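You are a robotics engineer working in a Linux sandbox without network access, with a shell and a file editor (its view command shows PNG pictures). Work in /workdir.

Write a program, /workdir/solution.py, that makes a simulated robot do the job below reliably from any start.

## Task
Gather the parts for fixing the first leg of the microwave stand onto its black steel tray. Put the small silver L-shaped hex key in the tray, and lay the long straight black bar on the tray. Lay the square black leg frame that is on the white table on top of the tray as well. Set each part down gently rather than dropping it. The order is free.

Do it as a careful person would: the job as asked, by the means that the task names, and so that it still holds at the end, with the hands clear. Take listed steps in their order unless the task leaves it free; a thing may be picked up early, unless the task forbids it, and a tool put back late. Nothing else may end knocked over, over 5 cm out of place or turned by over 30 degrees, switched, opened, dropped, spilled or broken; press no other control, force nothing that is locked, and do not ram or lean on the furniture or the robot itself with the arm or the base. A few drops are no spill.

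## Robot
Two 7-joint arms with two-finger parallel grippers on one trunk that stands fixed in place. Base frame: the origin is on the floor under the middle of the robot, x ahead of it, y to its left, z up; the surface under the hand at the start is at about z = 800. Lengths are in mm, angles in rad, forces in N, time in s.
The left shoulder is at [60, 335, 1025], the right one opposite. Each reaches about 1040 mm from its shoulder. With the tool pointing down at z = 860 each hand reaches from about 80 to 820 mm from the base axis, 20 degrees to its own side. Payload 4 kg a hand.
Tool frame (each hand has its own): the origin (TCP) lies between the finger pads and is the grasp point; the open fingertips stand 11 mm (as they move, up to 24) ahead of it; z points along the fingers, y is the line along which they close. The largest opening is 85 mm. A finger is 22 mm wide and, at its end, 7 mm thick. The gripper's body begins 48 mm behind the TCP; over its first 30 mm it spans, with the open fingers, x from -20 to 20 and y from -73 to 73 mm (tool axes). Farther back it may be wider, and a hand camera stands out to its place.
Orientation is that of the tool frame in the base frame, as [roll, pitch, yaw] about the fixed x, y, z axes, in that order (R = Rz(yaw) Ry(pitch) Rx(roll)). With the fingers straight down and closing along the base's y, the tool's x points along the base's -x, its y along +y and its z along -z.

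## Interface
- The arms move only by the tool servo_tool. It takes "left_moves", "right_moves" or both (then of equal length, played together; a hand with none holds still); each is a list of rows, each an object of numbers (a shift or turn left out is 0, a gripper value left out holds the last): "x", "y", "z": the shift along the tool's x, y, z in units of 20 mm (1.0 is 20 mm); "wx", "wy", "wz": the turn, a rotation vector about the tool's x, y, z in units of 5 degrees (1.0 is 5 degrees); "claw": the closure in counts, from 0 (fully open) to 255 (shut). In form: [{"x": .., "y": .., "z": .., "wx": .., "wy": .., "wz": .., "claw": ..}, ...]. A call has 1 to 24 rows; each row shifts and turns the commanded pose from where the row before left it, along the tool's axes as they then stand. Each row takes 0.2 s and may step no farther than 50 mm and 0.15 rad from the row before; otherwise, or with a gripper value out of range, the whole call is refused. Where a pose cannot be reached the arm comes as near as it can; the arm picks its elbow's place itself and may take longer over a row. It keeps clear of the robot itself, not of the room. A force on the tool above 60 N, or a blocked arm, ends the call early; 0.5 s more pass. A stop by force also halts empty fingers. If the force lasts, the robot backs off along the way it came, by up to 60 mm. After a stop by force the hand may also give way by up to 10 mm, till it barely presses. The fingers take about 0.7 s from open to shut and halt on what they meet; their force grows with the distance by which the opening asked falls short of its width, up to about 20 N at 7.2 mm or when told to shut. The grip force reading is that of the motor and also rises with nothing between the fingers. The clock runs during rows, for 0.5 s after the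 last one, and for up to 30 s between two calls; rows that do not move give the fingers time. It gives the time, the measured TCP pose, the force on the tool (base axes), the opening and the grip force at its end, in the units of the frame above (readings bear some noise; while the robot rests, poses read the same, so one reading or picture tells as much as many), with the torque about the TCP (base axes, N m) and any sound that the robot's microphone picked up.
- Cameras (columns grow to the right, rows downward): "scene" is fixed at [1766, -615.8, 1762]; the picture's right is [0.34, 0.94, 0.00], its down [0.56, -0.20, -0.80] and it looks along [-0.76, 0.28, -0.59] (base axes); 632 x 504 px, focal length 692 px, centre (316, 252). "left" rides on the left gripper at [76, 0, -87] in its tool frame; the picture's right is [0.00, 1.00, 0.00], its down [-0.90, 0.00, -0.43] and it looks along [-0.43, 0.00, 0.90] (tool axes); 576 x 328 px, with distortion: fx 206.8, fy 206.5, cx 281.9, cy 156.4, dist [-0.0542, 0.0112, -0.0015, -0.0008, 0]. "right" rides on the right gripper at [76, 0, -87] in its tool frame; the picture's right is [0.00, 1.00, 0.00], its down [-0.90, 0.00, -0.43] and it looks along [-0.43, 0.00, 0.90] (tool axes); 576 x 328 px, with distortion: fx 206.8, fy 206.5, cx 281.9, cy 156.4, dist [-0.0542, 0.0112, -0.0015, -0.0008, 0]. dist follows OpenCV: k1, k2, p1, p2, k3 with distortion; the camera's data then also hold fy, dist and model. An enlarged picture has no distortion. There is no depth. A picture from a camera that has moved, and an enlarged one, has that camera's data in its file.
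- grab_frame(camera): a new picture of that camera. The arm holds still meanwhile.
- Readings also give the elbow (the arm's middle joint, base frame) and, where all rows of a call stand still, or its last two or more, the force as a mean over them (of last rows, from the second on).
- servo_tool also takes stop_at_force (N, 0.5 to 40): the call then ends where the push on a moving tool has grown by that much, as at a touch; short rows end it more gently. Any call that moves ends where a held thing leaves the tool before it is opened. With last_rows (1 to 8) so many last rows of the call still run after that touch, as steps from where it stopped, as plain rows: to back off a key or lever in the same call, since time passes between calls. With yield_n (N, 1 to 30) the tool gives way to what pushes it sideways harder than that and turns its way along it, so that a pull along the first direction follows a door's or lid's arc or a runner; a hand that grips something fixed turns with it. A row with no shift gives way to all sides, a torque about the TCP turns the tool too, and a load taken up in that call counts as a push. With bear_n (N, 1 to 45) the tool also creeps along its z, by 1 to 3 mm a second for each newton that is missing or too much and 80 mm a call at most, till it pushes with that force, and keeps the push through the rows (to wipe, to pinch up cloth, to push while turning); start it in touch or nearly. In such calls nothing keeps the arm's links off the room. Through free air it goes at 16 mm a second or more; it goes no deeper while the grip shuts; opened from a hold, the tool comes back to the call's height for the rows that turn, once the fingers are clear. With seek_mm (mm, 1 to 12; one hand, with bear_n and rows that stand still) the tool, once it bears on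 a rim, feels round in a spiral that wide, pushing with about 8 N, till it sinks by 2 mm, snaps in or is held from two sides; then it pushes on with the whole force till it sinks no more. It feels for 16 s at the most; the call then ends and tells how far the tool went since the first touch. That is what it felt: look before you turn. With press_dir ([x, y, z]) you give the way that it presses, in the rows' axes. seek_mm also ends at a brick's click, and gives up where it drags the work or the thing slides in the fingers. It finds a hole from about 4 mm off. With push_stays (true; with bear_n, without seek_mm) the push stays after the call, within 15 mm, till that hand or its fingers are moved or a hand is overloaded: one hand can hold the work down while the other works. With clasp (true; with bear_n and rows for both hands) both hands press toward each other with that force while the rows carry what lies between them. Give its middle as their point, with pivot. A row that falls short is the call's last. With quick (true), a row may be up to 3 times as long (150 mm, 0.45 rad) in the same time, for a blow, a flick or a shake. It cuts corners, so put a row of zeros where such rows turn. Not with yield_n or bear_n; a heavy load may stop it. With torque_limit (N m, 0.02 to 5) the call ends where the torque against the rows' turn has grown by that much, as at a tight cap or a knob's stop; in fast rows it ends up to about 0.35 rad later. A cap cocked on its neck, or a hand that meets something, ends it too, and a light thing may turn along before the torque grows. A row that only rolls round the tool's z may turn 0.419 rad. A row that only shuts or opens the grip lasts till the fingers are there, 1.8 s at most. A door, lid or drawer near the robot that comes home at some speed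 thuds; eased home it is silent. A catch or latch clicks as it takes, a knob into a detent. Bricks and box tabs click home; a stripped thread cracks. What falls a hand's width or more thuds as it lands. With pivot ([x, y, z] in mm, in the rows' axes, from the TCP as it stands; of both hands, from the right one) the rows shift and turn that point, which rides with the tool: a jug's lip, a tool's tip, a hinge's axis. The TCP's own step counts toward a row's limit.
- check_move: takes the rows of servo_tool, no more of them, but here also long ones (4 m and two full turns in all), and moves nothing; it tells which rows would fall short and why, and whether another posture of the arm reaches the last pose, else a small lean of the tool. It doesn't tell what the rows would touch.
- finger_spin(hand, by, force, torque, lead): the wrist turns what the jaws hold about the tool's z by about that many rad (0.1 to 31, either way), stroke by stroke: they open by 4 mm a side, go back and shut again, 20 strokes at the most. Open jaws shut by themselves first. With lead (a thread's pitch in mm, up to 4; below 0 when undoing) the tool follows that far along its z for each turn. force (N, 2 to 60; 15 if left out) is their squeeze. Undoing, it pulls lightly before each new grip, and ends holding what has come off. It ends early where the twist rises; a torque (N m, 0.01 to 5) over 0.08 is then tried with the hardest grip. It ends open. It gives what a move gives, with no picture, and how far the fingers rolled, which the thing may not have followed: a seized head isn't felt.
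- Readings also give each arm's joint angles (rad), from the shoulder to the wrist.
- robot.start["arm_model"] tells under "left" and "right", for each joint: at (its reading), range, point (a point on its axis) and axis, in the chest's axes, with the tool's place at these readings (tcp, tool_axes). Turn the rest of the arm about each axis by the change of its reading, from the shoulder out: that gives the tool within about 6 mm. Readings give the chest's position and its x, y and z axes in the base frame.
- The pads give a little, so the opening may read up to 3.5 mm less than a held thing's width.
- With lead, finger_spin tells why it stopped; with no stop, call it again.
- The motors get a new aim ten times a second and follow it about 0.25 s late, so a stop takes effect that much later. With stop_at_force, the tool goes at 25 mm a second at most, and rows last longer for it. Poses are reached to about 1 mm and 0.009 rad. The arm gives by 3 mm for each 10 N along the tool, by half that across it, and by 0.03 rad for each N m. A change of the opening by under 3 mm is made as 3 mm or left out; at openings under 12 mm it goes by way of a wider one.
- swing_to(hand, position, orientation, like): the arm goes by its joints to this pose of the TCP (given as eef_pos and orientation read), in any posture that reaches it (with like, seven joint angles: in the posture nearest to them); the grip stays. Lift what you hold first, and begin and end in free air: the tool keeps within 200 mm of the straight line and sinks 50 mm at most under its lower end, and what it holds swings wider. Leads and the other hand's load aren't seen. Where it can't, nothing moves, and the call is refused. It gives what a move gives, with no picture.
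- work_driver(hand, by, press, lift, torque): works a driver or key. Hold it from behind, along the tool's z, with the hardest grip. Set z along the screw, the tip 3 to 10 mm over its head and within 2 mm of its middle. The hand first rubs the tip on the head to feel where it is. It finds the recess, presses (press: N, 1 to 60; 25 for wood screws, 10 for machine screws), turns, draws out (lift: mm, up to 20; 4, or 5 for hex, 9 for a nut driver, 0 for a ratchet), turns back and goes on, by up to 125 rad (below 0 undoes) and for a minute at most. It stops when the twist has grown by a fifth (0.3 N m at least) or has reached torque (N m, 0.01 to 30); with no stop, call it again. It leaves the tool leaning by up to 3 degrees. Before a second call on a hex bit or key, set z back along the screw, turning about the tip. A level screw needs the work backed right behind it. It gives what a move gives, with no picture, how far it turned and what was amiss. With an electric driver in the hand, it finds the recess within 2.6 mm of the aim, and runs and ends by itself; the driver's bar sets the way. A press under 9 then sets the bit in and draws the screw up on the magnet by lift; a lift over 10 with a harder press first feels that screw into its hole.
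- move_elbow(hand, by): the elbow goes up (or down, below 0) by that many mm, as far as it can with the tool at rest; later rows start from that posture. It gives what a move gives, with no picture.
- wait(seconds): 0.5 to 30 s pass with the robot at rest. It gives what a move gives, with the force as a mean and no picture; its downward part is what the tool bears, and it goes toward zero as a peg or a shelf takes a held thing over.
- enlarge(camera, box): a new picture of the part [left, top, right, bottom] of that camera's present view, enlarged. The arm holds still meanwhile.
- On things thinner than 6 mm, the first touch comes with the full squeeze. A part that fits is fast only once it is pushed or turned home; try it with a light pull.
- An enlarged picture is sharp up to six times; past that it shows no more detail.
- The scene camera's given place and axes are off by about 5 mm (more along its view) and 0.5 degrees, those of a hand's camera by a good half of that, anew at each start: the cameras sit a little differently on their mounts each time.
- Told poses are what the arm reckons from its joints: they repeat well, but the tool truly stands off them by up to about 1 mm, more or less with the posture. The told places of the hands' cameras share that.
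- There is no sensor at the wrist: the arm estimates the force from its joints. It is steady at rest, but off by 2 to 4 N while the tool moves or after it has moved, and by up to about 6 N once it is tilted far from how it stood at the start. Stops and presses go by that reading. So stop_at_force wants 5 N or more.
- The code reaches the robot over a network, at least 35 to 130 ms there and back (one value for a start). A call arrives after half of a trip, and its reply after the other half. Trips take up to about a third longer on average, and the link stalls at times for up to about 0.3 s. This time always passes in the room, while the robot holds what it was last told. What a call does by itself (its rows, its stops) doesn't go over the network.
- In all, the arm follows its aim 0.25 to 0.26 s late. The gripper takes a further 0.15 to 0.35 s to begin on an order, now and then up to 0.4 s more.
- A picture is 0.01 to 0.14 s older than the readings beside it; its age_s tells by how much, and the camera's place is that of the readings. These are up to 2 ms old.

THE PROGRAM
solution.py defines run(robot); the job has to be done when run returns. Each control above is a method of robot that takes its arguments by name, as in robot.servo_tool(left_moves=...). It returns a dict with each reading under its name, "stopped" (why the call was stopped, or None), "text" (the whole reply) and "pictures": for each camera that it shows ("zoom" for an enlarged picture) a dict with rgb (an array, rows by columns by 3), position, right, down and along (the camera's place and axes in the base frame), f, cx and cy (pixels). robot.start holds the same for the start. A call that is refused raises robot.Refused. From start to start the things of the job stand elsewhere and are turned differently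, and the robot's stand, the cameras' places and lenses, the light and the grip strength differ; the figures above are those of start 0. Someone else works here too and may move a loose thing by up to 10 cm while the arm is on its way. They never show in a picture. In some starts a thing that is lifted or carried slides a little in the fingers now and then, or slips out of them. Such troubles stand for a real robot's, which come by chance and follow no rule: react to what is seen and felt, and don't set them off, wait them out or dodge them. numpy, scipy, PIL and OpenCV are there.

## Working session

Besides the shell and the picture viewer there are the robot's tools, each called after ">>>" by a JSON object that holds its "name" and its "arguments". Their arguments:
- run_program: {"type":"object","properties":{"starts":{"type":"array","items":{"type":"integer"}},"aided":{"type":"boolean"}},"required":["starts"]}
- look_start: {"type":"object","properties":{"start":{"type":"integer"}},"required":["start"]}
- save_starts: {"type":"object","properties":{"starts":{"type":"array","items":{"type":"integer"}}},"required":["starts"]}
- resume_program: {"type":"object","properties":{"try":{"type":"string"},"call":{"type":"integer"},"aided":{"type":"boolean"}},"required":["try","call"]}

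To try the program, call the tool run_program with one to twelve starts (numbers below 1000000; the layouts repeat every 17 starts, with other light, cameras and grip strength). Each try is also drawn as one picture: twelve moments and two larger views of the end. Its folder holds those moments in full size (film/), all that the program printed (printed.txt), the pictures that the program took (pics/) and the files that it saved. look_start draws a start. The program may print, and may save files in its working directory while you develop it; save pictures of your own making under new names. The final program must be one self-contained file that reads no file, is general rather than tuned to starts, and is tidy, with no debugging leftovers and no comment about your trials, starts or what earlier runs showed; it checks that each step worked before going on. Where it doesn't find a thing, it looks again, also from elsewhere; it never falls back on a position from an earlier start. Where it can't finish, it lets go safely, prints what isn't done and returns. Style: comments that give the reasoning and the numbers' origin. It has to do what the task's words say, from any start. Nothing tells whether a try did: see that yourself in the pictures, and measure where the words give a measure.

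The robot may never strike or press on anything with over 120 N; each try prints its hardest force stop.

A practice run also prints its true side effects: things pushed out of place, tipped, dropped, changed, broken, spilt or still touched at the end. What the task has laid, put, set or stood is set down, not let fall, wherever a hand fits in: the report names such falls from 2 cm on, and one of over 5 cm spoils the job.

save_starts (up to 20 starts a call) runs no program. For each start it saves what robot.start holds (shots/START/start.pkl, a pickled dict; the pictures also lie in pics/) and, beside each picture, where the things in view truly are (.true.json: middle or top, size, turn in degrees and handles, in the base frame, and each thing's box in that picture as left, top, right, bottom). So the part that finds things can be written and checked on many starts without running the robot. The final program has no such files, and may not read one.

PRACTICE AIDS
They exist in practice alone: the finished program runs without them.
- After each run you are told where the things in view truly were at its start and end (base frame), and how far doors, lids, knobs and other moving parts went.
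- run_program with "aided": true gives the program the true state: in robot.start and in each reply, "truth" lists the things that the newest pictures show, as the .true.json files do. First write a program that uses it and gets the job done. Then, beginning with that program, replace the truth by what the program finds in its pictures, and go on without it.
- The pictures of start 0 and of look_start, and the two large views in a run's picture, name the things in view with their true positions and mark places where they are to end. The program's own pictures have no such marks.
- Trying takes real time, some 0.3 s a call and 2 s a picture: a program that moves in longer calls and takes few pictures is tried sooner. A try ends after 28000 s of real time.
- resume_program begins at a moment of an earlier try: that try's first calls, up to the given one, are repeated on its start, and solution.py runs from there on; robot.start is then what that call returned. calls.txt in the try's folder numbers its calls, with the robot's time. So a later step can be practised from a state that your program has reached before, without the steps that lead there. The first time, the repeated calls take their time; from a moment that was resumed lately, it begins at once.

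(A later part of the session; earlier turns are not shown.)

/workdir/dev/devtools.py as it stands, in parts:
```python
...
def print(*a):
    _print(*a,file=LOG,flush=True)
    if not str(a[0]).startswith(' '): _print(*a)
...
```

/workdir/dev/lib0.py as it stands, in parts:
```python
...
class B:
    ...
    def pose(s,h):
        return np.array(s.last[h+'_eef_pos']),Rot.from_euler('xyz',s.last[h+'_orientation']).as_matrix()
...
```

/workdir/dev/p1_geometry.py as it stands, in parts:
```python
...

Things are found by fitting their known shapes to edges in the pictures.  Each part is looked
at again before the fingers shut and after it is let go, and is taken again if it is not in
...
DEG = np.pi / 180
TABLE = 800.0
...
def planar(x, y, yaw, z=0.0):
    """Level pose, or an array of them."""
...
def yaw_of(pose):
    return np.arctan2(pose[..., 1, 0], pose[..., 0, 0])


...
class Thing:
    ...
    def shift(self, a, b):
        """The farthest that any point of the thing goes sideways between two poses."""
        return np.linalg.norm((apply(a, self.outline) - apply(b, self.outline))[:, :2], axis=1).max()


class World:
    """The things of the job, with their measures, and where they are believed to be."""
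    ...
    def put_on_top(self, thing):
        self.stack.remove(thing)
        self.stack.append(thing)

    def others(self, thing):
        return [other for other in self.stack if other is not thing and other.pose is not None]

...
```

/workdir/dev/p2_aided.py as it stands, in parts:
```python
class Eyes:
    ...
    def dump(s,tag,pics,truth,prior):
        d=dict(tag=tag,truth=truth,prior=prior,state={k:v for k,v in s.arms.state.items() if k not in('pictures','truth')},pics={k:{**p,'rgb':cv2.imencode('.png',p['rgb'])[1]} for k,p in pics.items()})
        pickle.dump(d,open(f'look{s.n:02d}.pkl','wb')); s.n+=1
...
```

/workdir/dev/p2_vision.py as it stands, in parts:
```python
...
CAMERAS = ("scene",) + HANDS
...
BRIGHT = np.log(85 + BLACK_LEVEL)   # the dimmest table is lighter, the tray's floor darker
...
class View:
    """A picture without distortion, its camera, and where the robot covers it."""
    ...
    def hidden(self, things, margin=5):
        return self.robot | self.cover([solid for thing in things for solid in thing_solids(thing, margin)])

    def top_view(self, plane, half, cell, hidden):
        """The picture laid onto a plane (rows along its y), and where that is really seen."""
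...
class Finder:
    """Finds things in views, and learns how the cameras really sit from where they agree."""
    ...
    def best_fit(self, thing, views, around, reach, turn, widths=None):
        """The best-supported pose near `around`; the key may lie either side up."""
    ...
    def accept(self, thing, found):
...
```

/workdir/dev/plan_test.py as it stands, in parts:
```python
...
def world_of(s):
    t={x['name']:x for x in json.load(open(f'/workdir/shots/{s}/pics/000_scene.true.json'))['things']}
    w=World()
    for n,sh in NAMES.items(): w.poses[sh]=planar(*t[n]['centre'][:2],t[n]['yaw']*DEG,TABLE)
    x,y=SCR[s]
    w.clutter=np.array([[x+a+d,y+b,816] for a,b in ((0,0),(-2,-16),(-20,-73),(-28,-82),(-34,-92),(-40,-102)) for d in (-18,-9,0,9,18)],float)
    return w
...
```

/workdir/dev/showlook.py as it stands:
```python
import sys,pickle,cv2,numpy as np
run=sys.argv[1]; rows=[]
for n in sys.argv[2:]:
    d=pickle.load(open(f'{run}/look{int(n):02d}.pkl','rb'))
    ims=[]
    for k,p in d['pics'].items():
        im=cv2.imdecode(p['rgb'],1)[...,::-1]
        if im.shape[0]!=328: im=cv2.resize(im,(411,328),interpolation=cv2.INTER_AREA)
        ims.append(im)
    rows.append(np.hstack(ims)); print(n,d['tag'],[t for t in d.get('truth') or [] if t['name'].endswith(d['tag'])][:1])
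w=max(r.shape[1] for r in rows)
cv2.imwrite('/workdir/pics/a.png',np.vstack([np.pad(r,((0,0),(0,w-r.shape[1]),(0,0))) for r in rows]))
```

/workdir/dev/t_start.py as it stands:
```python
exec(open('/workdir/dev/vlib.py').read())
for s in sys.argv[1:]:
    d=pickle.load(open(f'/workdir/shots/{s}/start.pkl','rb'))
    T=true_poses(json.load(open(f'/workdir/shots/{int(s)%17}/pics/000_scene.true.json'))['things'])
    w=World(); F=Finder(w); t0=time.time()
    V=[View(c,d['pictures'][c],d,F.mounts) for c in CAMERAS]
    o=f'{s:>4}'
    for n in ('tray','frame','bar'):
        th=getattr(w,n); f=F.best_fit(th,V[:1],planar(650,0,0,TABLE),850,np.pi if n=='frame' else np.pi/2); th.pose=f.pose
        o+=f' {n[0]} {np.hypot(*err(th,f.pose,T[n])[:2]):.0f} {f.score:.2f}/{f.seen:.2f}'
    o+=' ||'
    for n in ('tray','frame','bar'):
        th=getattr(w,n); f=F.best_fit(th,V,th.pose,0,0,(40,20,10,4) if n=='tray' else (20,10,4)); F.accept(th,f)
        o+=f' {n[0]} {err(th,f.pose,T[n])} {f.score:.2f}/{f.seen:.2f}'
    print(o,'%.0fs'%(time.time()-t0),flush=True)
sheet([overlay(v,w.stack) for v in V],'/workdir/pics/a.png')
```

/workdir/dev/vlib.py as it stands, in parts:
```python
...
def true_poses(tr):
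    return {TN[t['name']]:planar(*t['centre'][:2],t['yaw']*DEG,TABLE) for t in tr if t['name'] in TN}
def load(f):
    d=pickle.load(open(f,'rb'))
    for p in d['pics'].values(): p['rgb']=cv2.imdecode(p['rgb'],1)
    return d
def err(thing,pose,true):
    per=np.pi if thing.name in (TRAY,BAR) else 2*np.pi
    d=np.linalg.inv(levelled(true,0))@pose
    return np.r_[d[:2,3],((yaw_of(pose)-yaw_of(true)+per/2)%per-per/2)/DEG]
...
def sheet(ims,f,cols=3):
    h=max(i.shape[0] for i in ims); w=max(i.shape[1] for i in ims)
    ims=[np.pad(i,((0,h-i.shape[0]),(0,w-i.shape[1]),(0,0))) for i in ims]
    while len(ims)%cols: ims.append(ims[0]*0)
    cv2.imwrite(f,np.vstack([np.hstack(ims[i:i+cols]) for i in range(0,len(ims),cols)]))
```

```bash
cd /workdir/dev && (OMP_NUM_THREADS=1 python3 t_start.py $(seq 0 16) > /tmp/a.txt 2>&1 & OMP_NUM_THREADS=1 python3 t_start.py $(seq 101 117) > /tmp/b.txt 2>&1; wait); cat /tmp/a.txt /tmp/b.txt
```

```text
   0 t 20 0.88/1.00 f 3 0.78/1.00 b 6 0.88/1.00 || t [-2.3  4.6  0.5] 1.75/1.95 f [ 1.6 -3.2 -0.3] 1.25/1.58 b [-2.  -0.   0.5] 1.67/1.93 6s
   1 t 18 0.82/0.94 f 17 0.81/1.00 b 18 0.83/1.00 || t [ 4.6  1.2 -0.3] 1.56/1.81 f [-3.4 -0.1 -0.3] 1.32/1.63 b [-1.7  2.  -0.4] 1.26/1.52 6s
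   2 t 29 0.89/1.00 f 12 0.84/1.00 b 17 0.89/1.00 || t [ 2.1 -1.5 -0.2] 1.48/1.70 f [ 2.9 -1.7 -0.2] 1.24/1.51 b [-11.8   0.4   0.3] 0.83/1.05 5s
   3 t 24 0.79/0.92 f 14 0.81/1.00 b 16 0.82/1.00 || t [6.1 0.9 0.4] 1.45/1.63 f [0.9 1.3 0.4] 1.27/1.56 b [ 0.6  1.1 -0.1] 1.05/1.27 6s
   4 t 11 0.76/0.85 f 11 0.90/1.00 b 9 0.84/1.00 || t [-0.5  5.4  0.2] 1.62/1.82 f [ 2.   2.2 -0.1] 1.32/1.56 b [-0.6  2.6  0.1] 1.37/1.68 5s
   5 t 11 0.90/1.00 f 7 0.82/0.99 b 5 0.88/1.00 || t [-0.9  4.3 -0.2] 1.43/1.66 f [ 3.7 -1.1  0.1] 1.04/1.30 b [ 0.1  0.8 -0.2] 1.16/1.44 5s
   6 t 21 0.88/1.00 f 7 0.83/1.00 b 7 0.87/1.00 || t [-1.6  0.8  0.2] 1.73/1.94 f [ 2.1 -1.3  0.2] 1.23/1.50 b [-1.1  1.8  0.4] 1.75/2.13 6s
   7 t 16 0.76/0.85 f 6 0.87/1.00 b 4 0.57/1.00 || t [ 1.6 -3.3 -0.5] 1.49/1.69 f [ 3.3  0.7 -0.2] 1.13/1.33 b [0.4 0.9 0.2] 1.21/1.83 6s
   8 t 19 0.86/0.95 f 4 0.84/1.00 b 6 0.68/1.00 || t [-6.2  0.7  0.2] 1.61/1.79 f [-0.9  0.8  0.1] 1.44/1.78 b [-3.6  0.1  0.7] 1.32/1.77 5s
   9 t 24 0.90/1.00 f 7 0.84/1.00 b 10 0.69/1.00 || t [0.8 1.2 0.3] 1.99/2.22 f [-1.3 -0.4  0.4] 1.56/1.93 b [ 0.6 -1.3  0.3] 1.13/1.55 6s
  10 t 13 0.72/0.82 f 8 0.75/1.00 b 9 0.83/1.00 || t [2.5 7.1 0.4] 1.38/1.57 f [-0.4 -2.5 -0.3] 1.04/1.34 b [-6.7 -4.7  0.8] 1.61/2.12 6s
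  11 t 25 0.71/0.82 f 14 0.86/1.00 b 26 0.76/1.00 || t [ 2.5 -6.3 -0.3] 1.43/1.62 f [ 3.1  5.3 -0.3] 1.19/1.41 b [ 2.6 -2.6 -0.3] 1.69/2.13 6s
  12 t 23 0.87/0.97 f 15 0.85/1.00 b 18 0.84/1.00 || t [0.4 1.2 0.6] 1.65/1.85 f [1.1 2.9 0.5] 1.42/1.80 b [-3.5 -2.4  0.6] 1.12/1.40 5s
  13 t 13 0.91/1.00 f 7 0.88/1.00 b 5 0.69/1.00 || t [-0.4 -0.3 -0.1] 1.42/1.63 f [-0.1 -4.4 -0.3] 1.25/1.54 b [-0.9 -3.  -0. ] 0.96/1.40 6s
  14 t 25 0.87/1.00 f 16 0.81/1.00 b 14 0.90/1.00 || t [0.6 3.3 0.3] 1.86/2.05 f [-1.4 -2.9 -0.1] 1.39/1.70 b [-2.   0.9 -0.5] 1.76/2.00 5s
  15 t 15 0.92/1.00 f 4 0.86/1.00 b 5 0.72/1.00 || t [1.7 4.  0.4] 1.79/1.96 f [-1.4 -1.6  0.6] 1.32/1.58 b [ 2.6 -1.5 -0.1] 1.02/1.36 6s
  16 t 22 0.91/1.00 f 9 0.60/1.00 b 8 0.85/1.00 || t [ 2.8  4.6 -0.1] 1.89/2.06 f [-0.2  1.8 -0.6] 0.97/1.47 b [0.  3.3 0.3] 1.38/1.61 6s
 101 t 27 0.78/0.89 f 8 0.82/1.00 b 20 0.89/1.00 || t [2.  3.4 0.3] 1.45/1.63 f [-0.1 -0.4 -0.4] 1.10/1.36 b [-2.2  2.4  0.1] 1.13/1.28 6s
 102 t 10 0.72/0.85 f 14 0.72/1.00 b 15 0.76/1.00 || t [-0.8  1.9  0.4] 1.47/1.68 f [ 2.1 -2.2 -0.5] 1.06/1.45 b [-0.1 -2.4 -0. ] 1.47/1.83 6s
 103 t 12 0.71/0.81 f 9 0.75/1.00 b 5 0.84/1.00 || t [ 3.9 -0.9 -0.2] 1.24/1.46 f [ 0.7 -4.  -0.2] 1.21/1.60 b [ 1.9 -2.9 -0.2] 1.23/1.46 6s
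 104 t 21 0.77/0.87 f 9 0.84/1.00 b 13 0.82/1.00 || t [ 3.2 -2.  -0.2] 1.25/1.43 f [ 0.3 -0.2 -0.3] 1.13/1.39 b [3.6 2.2 0.3] 0.87/1.07 5s
 105 t 9 0.76/0.82 f 7 0.89/1.00 b 0 0.72/1.00 || t [2.8 3.6 0.3] 1.44/1.57 f [3.5 3.7 0.3] 1.14/1.30 b [-2.3  2.8 -0.3] 0.84/1.16 6s
 106 t 14 0.72/0.84 f 3 0.84/1.00 b 4 0.84/1.00 || t [0.6 2.6 0.2] 1.46/1.69 f [-0.9  0.4 -0. ] 1.28/1.58 b [ 3.6 -0.5  0.1] 1.46/2.08 6s
 107 t 12 0.90/1.00 f 2 0.85/1.00 b 6 0.75/1.00 || t [0.3 9.6 0.2] 1.63/1.84 f [ 0.1 -4.8  0.2] 1.21/1.46 b [ 2.8 -4.1 -0.3] 1.00/1.36 6s
 108 t 15 0.64/0.72 f 7 0.83/1.00 b 3 0.69/1.00 || t [-6.   2.1  0.3] 1.26/1.45 f [-1.   0.2 -0. ] 1.17/1.41 b [-2.1 -1.7  0.5] 1.49/2.04 6s
 109 t 14 0.85/0.93 f 8 0.87/1.00 b 2 0.84/1.00 || t [ 3.  -5.3 -0.2] 1.51/1.66 f [3.9 2.7 0.2] 1.05/1.22 b [ 0.1 -2.4  0.6] 1.51/1.91 6s
 110 t 19 0.84/0.97 f 5 0.74/1.00 b 9 0.84/1.00 || t [-3.3 -0.4 -0.2] 1.54/1.75 f [-1.2 -2.9 -0.2] 1.13/1.50 b [0.8 1.3 0.5] 1.34/1.61 6s
 111 t 20 0.88/1.00 f 12 0.81/0.94 b 22 0.68/1.00 || t [1.1 6.3 0.5] 1.52/1.72 f [ 0.6 -1.7  0.7] 1.56/1.87 b [ 2.5 -2.7  0.6] 1.08/1.49 6s
 112 t 21 0.69/0.80 f 21 0.87/1.00 b 13 0.84/1.00 || t [0.4 4.8 0.3] 1.63/1.83 f [ 0.9  1.7 -0.3] 1.22/1.43 b [-2.1 -1.3  0.4] 1.47/1.91 5s
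 113 t 15 0.91/1.00 f 7 0.84/0.98 b 12 0.82/1.00 || t [ 2.6 -1.7 -0. ] 1.63/1.82 f [-2.8  2.1 -0. ] 1.38/1.72 b [1.8 0.6 0.1] 1.53/1.83 5s
 114 t 19 0.87/1.00 f 4 0.77/1.00 b 5 0.87/1.00 || t [-0.3 -0.1  0.3] 1.91/2.13 f [2.1 2.2 0.3] 1.31/1.73 b [-2.3  0.5  0.7] 1.17/1.37 6s
 115 t 18 0.92/1.00 f 3 0.85/1.00 b 3 0.87/1.00 || t [-0.4  1.3  0.5] 1.77/1.93 f [ 3.6 -1.8  0.2] 1.32/1.65 b [ 2.  -1.8  0.4] 1.69/2.05 5s
 116 t 13 0.75/0.85 f 9 0.81/1.00 b 19 0.82/1.00 || t [-0.2  2.7  0.7] 1.37/1.55 f [ 2.4 -2.9 -0.1] 1.15/1.51 b [-2.   2.2 -0.4] 1.38/1.68 6s
 117 t 22 0.90/1.00 f 9 0.85/1.00 b 9 0.84/1.00 || t [-0.3  3.8  0.5] 1.69/1.85 f [-1.8 -0.3  0.5] 1.22/1.42 b [-1.  -2.8  0.2] 1.19/1.43 6s
```

```bash
cd /workdir && ls runs; ls runs/009_start1; cat shots/0/pics/000_scene.true.json | head -60
```

```text
002_start0
003_start0
004_start0
005_start0
006_start0
006_start1
006_start6
007_start0
007_start1
007_start7
008_start0
008_start1
008_start6
009_start1
009_start12
009_start2
009_start3
009_start4
009_start5
009_start8
009_start9
calls.txt
film
film.png
log.txt
look00.pkl
look01.pkl
look02.pkl
look03.pkl
look04.pkl
look05.pkl
look06.pkl
look07.pkl
look08.pkl
look09.pkl
look10.pkl
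look11.pkl
look12.pkl
look13.pkl
look14.pkl
look15.pkl
look16.pkl
look17.pkl
look18.pkl
look19.pkl
look20.pkl
look21.pkl
look22.pkl
look23.pkl
look24.pkl
look25.pkl
look26.pkl
look27.pkl
look28.pkl
look29.pkl
look30.pkl
look31.pkl
look32.pkl
look33.pkl
look34.pkl
look35.pkl
pics
printed.txt
solution.py
{"time_s": 0.0, "things": [{"name": "hex key", "centre": [534.0, 479.0, 802.0], "size": [85.0, 33.0, 5.0], "yaw": -80.0, "tilt": 0, "foot_top_z": [800.0, 805.0], "box": [534, 196, 558, 212]}, {"name": "steel tray", "centre": [387.0, 72.0, 811.0], "size": [510.0, 400.0, 22.0], "yaw": 95.0, "tilt": 0, "foot_top_z": [800.0, 822.0], "box": [264, 146, 511, 272]}, {"name": "brace bar", "centre": [802.0, -25.0, 809.0], "size": [510.0, 19.0, 19.0], "yaw": 70.0, "tilt": 0, "foot_top_z": [800.0, 819.0], "box": [302, 302, 546, 314]}, {"name": "leg frame", "centre": [679.0, -521.0, 809.0], "size": [400.0, 400.0, 19.0], "yaw": -11.0, "tilt": 0, "foot_top_z": [800.0, 819.0], "box": [62, 256, 286, 414]}, {"name": "screw", "centre": [365.0, -331.0, 805.0], "size": [14.0, 14.0, 36.0], "yaw": -116.0, "tilt": 82, "foot_top_z": [794.0, 816.0], "box": [228, 222, 234, 234]}, {"name": "screw", "centre": [363.0, -347.0, 805.0], "size": [14.0, 14.0, 36.0], "yaw": -116.0, "tilt": 82, "foot_top_z": [794.0, 816.0], "box": [222, 223, 228, 235]}, {"name": "screw", "centre": [345.0, -404.0, 805.0], "size": [14.0, 14.0, 36.0], "yaw": 56.0, "tilt": 82, "foot_top_z": [794.0, 816.0], "box": [195, 226, 204, 235]}, {"name": "screw", "centre": [337.0, -412.0, 805.0], "size": [14.0, 14.0, 36.0], "yaw": -121.0, "tilt": 82, "foot_top_z": [794.0, 816.0], "box": [192, 223, 200, 234]}, {"name": "screw", "centre": [331.0, -423.0, 805.0], "size": [14.0, 14.0, 36.0], "yaw": 59.0, "tilt": 82, "foot_top_z": [794.0, 816.0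], "box": [187, 224, 195, 233]}, {"name": "screw", "centre": [325.0, -432.0, 805.0], "size": [14.0, 14.0, 36.0], "yaw": -123.0, "tilt": 82, "foot_top_z": [794.0, 816.0], "box": [183, 222, 191, 233]}]}
```

```bash
cd /workdir/dev && cat > t_replay.py <<'EOF'
exec(open('/workdir/dev/vlib.py').read())
PN={'tray':'tray','hex key':'key','bar':'bar','leg frame':'frame','steel tray':'tray','brace bar':'bar'}
rng=np.random.default_rng(0)
for run in sys.argv[1:]:
    fs=sorted(glob.glob(f'/workdir/runs/{run}/look*.pkl'))
    d=load(fs[0]); w=World(); F=Finder(w)
    V=[View(c,d['pics'][c],d['state'],F.mounts) for c in CAMERAS]
    for n in ('tray','frame','bar'):
        th=getattr(w,n); f=F.best_fit(th,V[:1],planar(650,0,0,TABLE),850,np.pi if n=='frame' else np.pi/2); th.pose=f.pose
    for n in ('tray','frame','bar'):
        th=getattr(w,n); f=F.best_fit(th,V,th.pose,0,0,(40,20,10,4) if n=='tray' else (20,10,4)); F.accept(th,f)
    print(run)
    for i,fn in enumerate(fs[2:],2):
        d=load(fn); n=PN[d['tag']]; th=getattr(w,n)
        T=true_poses(d['truth']); prior={PN[k]:v for k,v in d['prior'].items()}
        if n!='tray': w.put_on_top(th)
        V=[View(c,p,d['state'],F.mounts) for c,p in d['pics'].items()]
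        t0=time.time()
        a=rng.uniform(0,6.28); r=rng.uniform(0,100)
        around=planar(prior[n][0,3]+r*np.cos(a),prior[n][1,3]+r*np.sin(a),yaw_of(prior[n])+rng.uniform(-.3,.3),prior[n][2,3])
        f=F.best_fit(th,V,around,130,np.pi if n=='key' else 30*DEG)
        ok=F.accept(th,f)
        if not ok: th.pose=prior[n]
        e=err(th,f.pose,T[n]) if n in T else np.zeros(3)*np.nan
        rival=max([g.score for g in F.fits if th.shift(g.pose,f.pose)>12 or not np.array_equal(g.boxes,f.boxes)] or [0])
        flip=n=='key' and f.boxes[0,2]>0
        print(f'  {i:2d} {n:5} {"".join(c[0] for c in d["pics"]):3} z{f.pose[2,3]:.0f} err {e} {f.score:.2f}/{f.seen:.2f} rival {rival:.2f} {"" if ok else "REJ"} {"FLIP" if flip else ""} {"BAD" if np.hypot(*e[:2])>8 or abs(e[2])>3 else ""} {time.time()-t0:.1f}s',flush=True)
EOF
(OMP_NUM_THREADS=1 python3 t_replay.py 009_start1 009_start2 > /tmp/a.txt 2>&1 & OMP_NUM_THREADS=1 python3 t_replay.py 009_start3 009_start4 > /tmp/b.txt 2>&1; wait); cat /tmp/a.txt /tmp/b.txt | grep -v "tray  s .*  *[0-9.]*s$" ; grep -h tray /tmp/a.txt /tmp/b.txt | grep -E "BAD|REJ"
```

```text
009_start1
   3 key   s   z800 err [0.3 6.7 0.5] 0.90/1.00 rival 0.47    1.7s
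   4 key   sl  z800 err [-2.   1.8  0.4] 1.56/2.00 rival 0.69    3.5s
   5 key   sl  z800 err [-2.8  1.5  0. ] 0.82/1.30 rival 0.26    3.5s
   7 key   sl  z802 err [-4.3  2.   0.5] 1.38/2.00 rival 0.96    3.5s
   9 key   s   z802 err [-3.9  4.2  0.6] 0.54/1.00 rival 0.24    1.8s
  11 bar   s   z800 err [-3.3  3.2 -0.5] 0.77/1.00 rival -0.10    0.4s
  12 bar   sl  z800 err [-2.2  1.3 -0.6] 1.04/1.36 rival 0.33    0.8s
  13 bar   sl  z800 err [-3.9  1.1 -0.6] 0.87/1.15 rival 0.76    0.8s
  14 bar   sl  z800 err [-0.9  1.1 -0.2] 1.16/1.41 rival 0.15    0.7s
  16 bar   s   z800 err [-0.6  1.1 -0.2] 0.86/1.00 rival 0.01    0.4s
  17 bar   sl  z800 err [-1.7  1.  -0.3] 1.06/1.32 rival 0.99    0.8s
  18 bar   sl  z800 err [-1.6  0.8 -0.3] 0.67/0.81 rival 0.53    0.8s
  20 bar   sl  z802 err [-43.6   0.6   0.1] 0.92/1.42 rival 0.90   BAD 0.8s
  22 bar   s   z802 err [17.3  0.5  0.2] 0.68/0.98 rival 0.20   BAD 0.4s
  24 frame s   z800 err [-3.4 -2.6 -0.4] 0.69/1.00 rival -0.59    0.5s
  25 frame sr  z800 err [ 0.9 -0.6 -0.6] 0.91/1.28 rival -0.61    1.1s
  26 frame sr  z800 err [ 0.4 -0.7 -0.5] 0.66/0.95 rival 0.02    1.1s
  27 frame sr  z800 err [ 0.3 -0.6 -0.4] 0.95/1.29 rival -0.58    1.1s
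  29 frame s   z800 err [-4.7 -1.2 -0.1] 0.74/1.00 rival -0.18    0.5s
  30 frame slr z800 err [ 0.  -0.6 -0.1] 1.13/1.56 rival -0.89    1.9s
  31 frame slr z800 err [ 0.2 -1.9 -0.2] 0.62/0.86 rival 0.54    1.8s
  33 frame slr z822 err [ 0.7 -0.6 -0. ] 0.71/1.05 rival 0.59    2.0s
  35 frame s   z822 err [-4.3  0.4 -0. ] 0.42/0.60 rival 0.20    0.6s
009_start2
   3 key   s   z800 err [-10.5  -9.3   0.6] 0.80/1.00 rival 0.39   BAD 1.8s
   4 key   sl  z800 err [-5.1 -4.   0.3] 1.62/2.00 rival 0.83    3.6s
   5 key   sl  z800 err [-11.9  -3.8   1.3] 0.48/1.08 rival 0.20   BAD 3.6s
   7 key   sl  z802 err [-1.3 -3.8 -0.3] 1.92/2.00 rival 1.25    3.7s
   9 key   s   z802 err [-2.3 -8.  -1.2] 0.96/1.00 rival 0.67   BAD 1.9s
  11 bar   s   z800 err [3.1 1.4 0.3] 0.89/1.00 rival -0.10    0.4s
  12 bar   sl  z800 err [ 0.4 -1.6  0.3] 1.37/1.64 rival 0.97    0.8s
  13 bar   sl  z800 err [ 0.3 -1.7  0.3] 0.98/1.16 rival 0.21    0.8s
  14 bar   sl  z800 err [-0.1 -1.5  0.2] 1.37/1.61 rival 0.79    0.8s
  16 bar   s   z800 err [ 1.2 -0.5  0.3] 0.88/1.00 rival 0.05    0.4s
  17 bar   sl  z800 err [1.3 1.  0.3] 1.37/1.62 rival 1.09    0.7s
  18 bar   sl  z800 err [1.3 1.4 0.3] 0.91/1.06 rival 0.83    0.8s
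  20 bar   sl  z802 err [-4.1  1.4  0.3] 1.09/1.52 rival 0.80    0.9s
  22 bar   s   z802 err [-1.7 -3.8 -3.2] 0.57/0.91 rival 0.57   BAD 0.4s
  24 frame s   z800 err [ 1.6 -7.3 -0.2] 0.71/1.00 rival -0.26    0.5s
  25 frame sr  z800 err [-0.7 -2.1 -0.2] 1.06/1.42 rival -0.10    1.1s
  26 frame sr  z800 err [-0.6 -1.8 -0.3] 0.81/1.02 rival 0.76    1.1s
  27 frame sr  z800 err [ 0.3 -1.1 -0.4] 1.16/1.46 rival -0.69    1.1s
  29 frame s   z800 err [ 1.3 -1.1 -0.5] 0.78/1.00 rival -0.45    0.5s
  30 frame slr z800 err [ 1.  -0.7 -0.4] 1.28/1.59 rival -0.66    1.7s
  31 frame slr z800 err [ 1.8 -0.5 -0.5] 0.67/0.83 rival 0.30    1.6s
  33 frame slr z822 err [-0.7  0.9  0.2] 0.69/0.98 rival 0.46    1.6s
  35 frame s   z822 err [-3.3  4.9  0. ] 0.37/0.55 rival 0.23    0.4s
009_start3
   3 key   s   z800 err [-2.1  8.9  0.6] 0.83/1.00 rival 0.42   BAD 1.7s
   4 key   sl  z800 err [1.7 6.1 0.3] 1.27/2.00 rival 0.43    3.5s
   5 key   sl  z800 err [-0.8  3.5 -0.2] 0.92/1.39 rival 0.32    3.5s
   7 key   sl  z802 err [-0.6  4.3  1.1] 1.92/2.00 rival 1.29    3.5s
   9 key   s   z802 err [-2.3  7.2  0.9] 0.96/1.00 rival 0.64    1.8s
  11 bar   s   z800 err [ 3.   0.9 -0. ] 0.79/1.00 rival -0.01    0.4s
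  12 bar   sl  z800 err [ 1.8  0.5 -0. ] 1.13/1.47 rival 0.48    0.8s
  13 bar   sl  z800 err [1.3 0.7 0. ] 0.86/1.12 rival 0.79    0.7s
  14 bar   sl  z817 err [3.8 1.4 0.1] 0.88/1.22 rival 0.58    0.8s
  16 bar   s   z818 err [4.  2.4 0.2] 0.57/0.83 rival 0.13    0.4s
  17 bar   sl  z817 err [-7.7  1.   0.2] 0.70/1.01 rival 0.62    0.8s
  18 bar   sl  z817 err [-5.5  0.9  0.1] 0.48/0.64 rival 0.31    0.8s
  20 bar   sl  z812 err [-69.8   0.4  -0.1] 0.84/1.39 rival 0.79   BAD 0.8s
  22 bar   s   z802 err [5.7 2.  0. ] 0.63/1.00 rival 0.23    0.4s
  24 frame s   z800 err [0.4 2.3 0.6] 0.71/1.00 rival -0.63    0.5s
  25 frame slr z800 err [-0.6 -1.4  0.5] 1.29/1.77 rival -0.96    1.7s
  26 frame slr z800 err [-0.8 -1.3  0.5] 0.70/1.03 rival 0.21    1.8s
  28 frame slr z822 err [2.  0.9 0.8] 0.81/1.22 rival 0.49    2.1s
  30 frame s   z822 err [4.7 6.2 0.5] 0.41/0.63 rival 0.21    0.6s
009_start4
   3 key   s   z800 err [-4.3 -4.5  0.2] 0.57/1.00 rival 0.16    1.5s
   4 key   sl  z800 err [-1.1  0.6  0.6] 1.45/2.00 rival 0.53    3.4s
   5 key   sl  z800 err [-1.8  1.3 -0.8] 1.02/1.45 rival 0.38    3.5s
   7 key   sl  z802 err [1.2 1.6 0.1] 1.13/2.00 rival 0.68    3.5s
   9 key   s   z802 err [-2.2  0.   0.2] 0.39/1.00 rival 0.22    1.7s
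  11 bar   s   z800 err [-0.3  2.9  0.1] 0.65/1.00 rival -0.02    0.4s
  12 bar   sl  z800 err [-0.5  2.2  0.1] 1.03/1.40 rival 0.93    0.8s
  13 bar   sl  z800 err [-0.5  2.8 -0.1] 0.59/0.77 rival 0.46    0.8s
  15 bar   sl  z802 err [-8.5  1.8  0.1] 0.99/1.37 rival 0.79   BAD 0.8s
  17 bar   s   z812 err [67.8 -1.1 -2.1] 0.62/0.93 rival 0.49   BAD 0.4s
  19 frame s   z800 err [ 0.9 -1.2  0. ] 0.85/1.00 rival 0.41    0.5s
  20 frame sr  z800 err [ 1.  -0.6  0. ] 1.12/1.30 rival -0.64    1.2s
  21 frame sr  z800 err [ 0.6 -1.   0.1] 0.79/0.94 rival 0.49    1.1s
  22 frame sr  z815 err [ 1.8 -0.1  0. ] 0.93/1.27 rival -0.31    1.2s
  24 frame s   z815 err [ 2.1 -0.6  0. ] 0.71/0.93 rival -0.00    0.6s
  25 frame slr z815 err [ 0.6 -1.1 -0.1] 1.10/1.47 rival -0.05    2.0s
  26 frame slr z815 err [ 0.4 -1.5 -0.3] 0.73/0.89 rival 0.16    2.1s
  28 frame slr z828 err [-0.  -1.6 -0.3] 0.52/1.08 rival 0.44    1.9s
  30 frame s   z829 err [  0.8 -22.1  -0.8] 0.37/0.66 rival 0.30   BAD 0.5s
  28 tray  s   z800 err [ 4.7 -7.9 -0.6] 0.80/1.00 rival 0.41   BAD 0.5s
  32 tray  s   z800 err [ 2.5 -8.2 -1. ] 0.57/0.74 rival -0.10   BAD 0.6s
  34 tray  s   z800 err [ 3.3 -7.8 -0.8] 0.55/0.68 rival -0.13   BAD 0.5s
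```

```bash
cd /workdir/dev && python3 showlook.py /workdir/runs/009_start1 20 22 33 35
```

```text
20 bar [{'name': 'brace bar', 'centre': [411.0, 63.0, 811.0], 'size': [510.0, 19.0, 19.0], 'yaw': 156.0, 'tilt': 0, 'foot_top_z': [802.0, 821.0]}]
22 bar [{'name': 'brace bar', 'centre': [411.0, 63.0, 811.0], 'size': [510.0, 19.0, 19.0], 'yaw': 156.0, 'tilt': 0, 'foot_top_z': [802.0, 821.0]}]
33 leg frame [{'name': 'leg frame', 'centre': [427.0, 45.0, 831.0], 'size': [400.0, 400.0, 19.0], 'yaw': 38.0, 'tilt': 0, 'foot_top_z': [822.0, 841.0]}]
35 leg frame [{'name': 'leg frame', 'centre': [427.0, 45.0, 831.0], 'size': [400.0, 400.0, 19.0], 'yaw': 38.0, 'tilt': 0, 'foot_top_z': [822.0, 841.0]}]
```

View /workdir/pics/a.png

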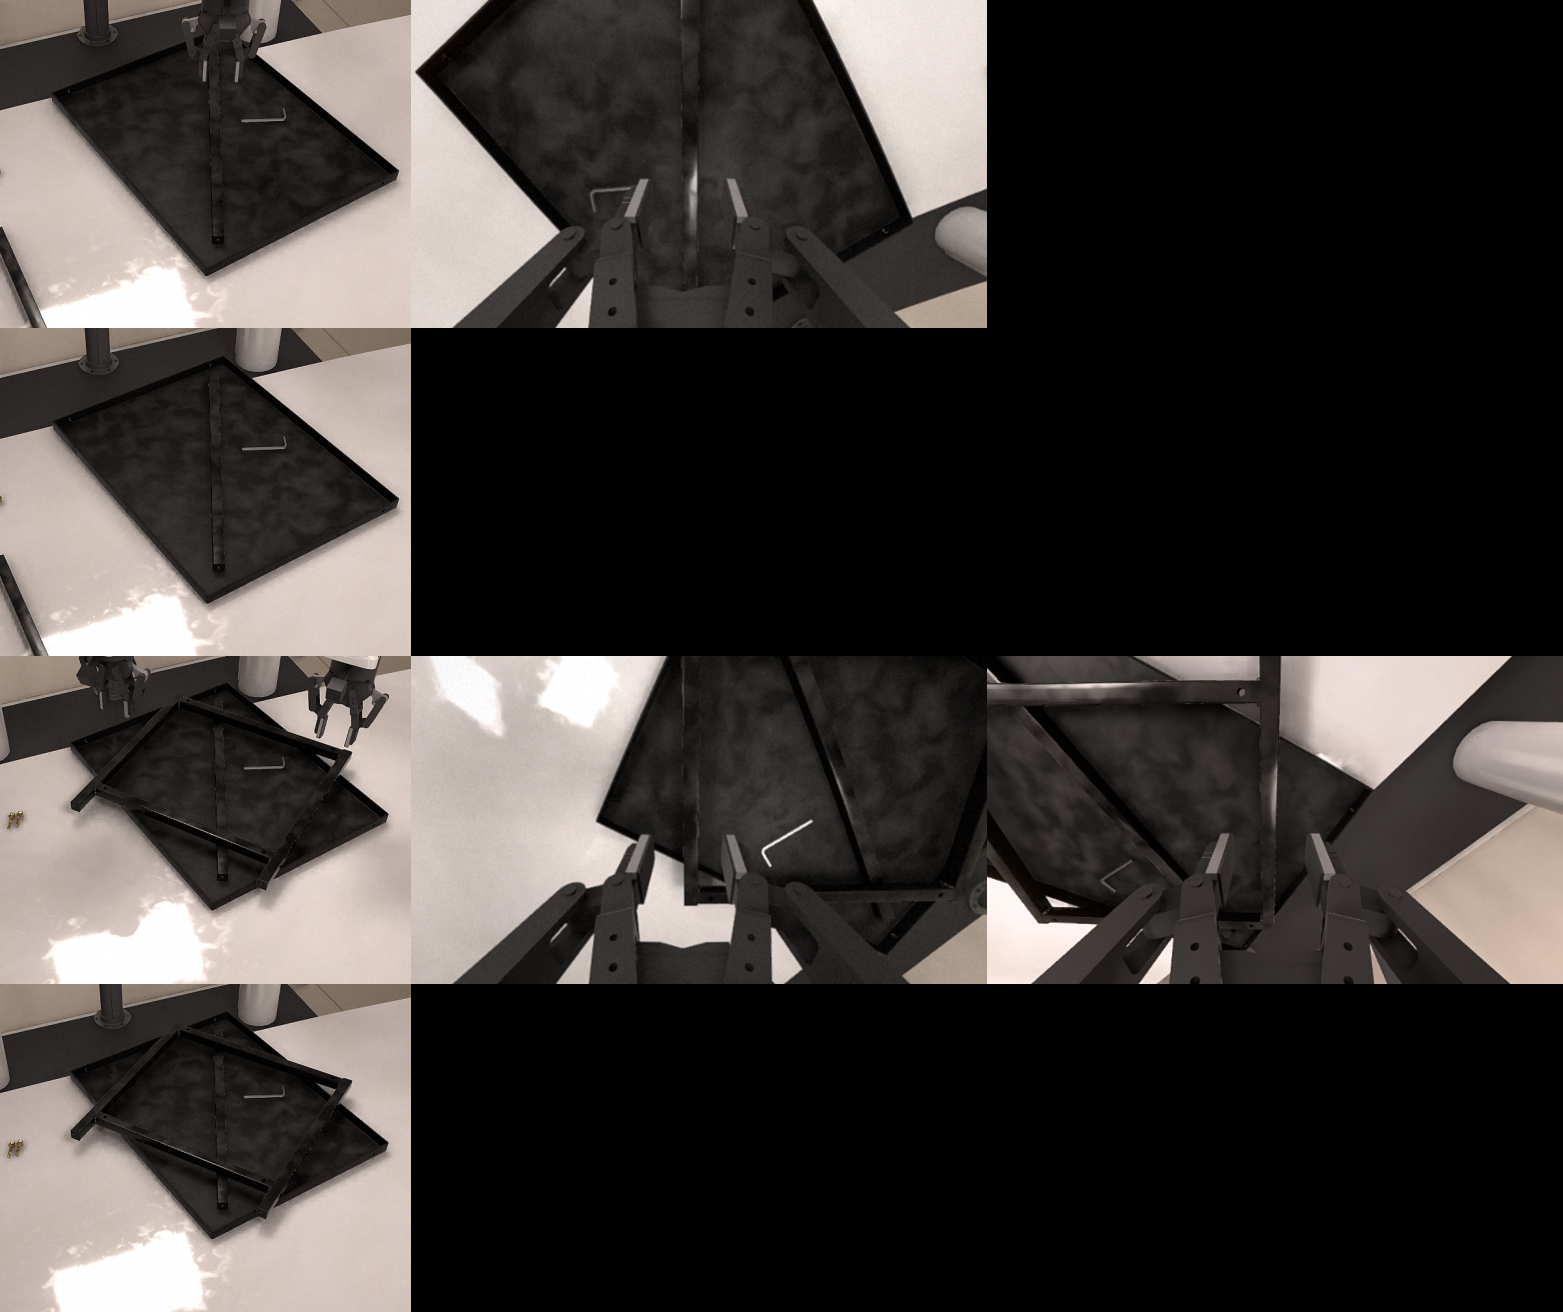

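```bash
cd /workdir/dev && cat > t_cache.py <<'EOF'
exec(open('/workdir/dev/vlib.py').read())
import os
os.makedirs('/workdir/cache',exist_ok=True)
for s in sys.argv[1:]:
    d=pickle.load(open(f'/workdir/shots/{s}/start.pkl','rb'))
    w=World(); F=Finder(w)
    V=[View(c,d['pictures'][c],d,F.mounts) for c in CAMERAS]
    for n in ('tray','frame','bar'):
        th=getattr(w,n); f=F.best_fit(th,V[:1],planar(650,0,0,TABLE),850,np.pi if n=='frame' else np.pi/2); th.pose=f.pose
    for n in ('tray','frame','bar'):
        th=getattr(w,n); f=F.best_fit(th,V,th.pose,0,0,(40,20,10,4) if n=='tray' else (20,10,4)); F.accept(th,f)
    pickle.dump((F.mounts,F.covariance,{n:getattr(w,n).pose for n in ('tray','frame','bar')}),open(f'/workdir/cache/{s}.pkl','wb'))
EOF
(OMP_NUM_THREADS=1 python3 t_cache.py $(seq 0 16) & OMP_NUM_THREADS=1 python3 t_cache.py $(seq 101 117); wait)
cat > t_blob.py <<'EOF'
exec(open('/workdir/dev/vlib.py').read())
ims=[]
for s in sys.argv[1:]:
    d=pickle.load(open(f'/workdir/shots/{s}/start.pkl','rb'))
    tr=json.load(open(f'/workdir/shots/{s}/pics/000_scene.true.json'))['things']
    w=World(); F=Finder(w); F.mounts[:],F.covariance,P=pickle.load(open(f'/workdir/cache/{s}.pkl','rb'))
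    for n in P: getattr(w,n).pose=P[n]
    v=View('scene',d['pictures']['scene'],d,F.mounts)
    plane=planar(650,0,0,TABLE+4); cell=3; half=283
    shade,seen=v.top_view(plane,half,cell,v.hidden(w.others(w.key),12))
    table=np.median(shade[seen&(shade>BRIGHT)])
    bg=np.minimum(ndimage.grey_closing(shade,15),table+0.1)
    dark=(bg-shade)*seen*(bg>BRIGHT)
    im=cv2.cvtColor(np.uint8(np.clip((shade-3.5)/2.1*255,0,255)),cv2.COLOR_GRAY2BGR)
    im[~seen,0]=120; im[dark>0.08]=(0,200,0); im[dark>0.25]=(0,0,255)
    for t in tr:
        if t['name'] in('hex key',): cv2.circle(im,(int((t['centre'][0]-650)/cell+half),int(t['centre'][1]/cell+half)),25,(255,0,255),1)
    cv2.putText(im,s,(90,25),0,0.8,(0,255,255),2)
    ims.append(im[:,83:433])
sheet(ims,'/workdir/pics/a.png',6)
EOF
python3 t_blob.py $(seq 0 16)
```

```text
(no output)
```

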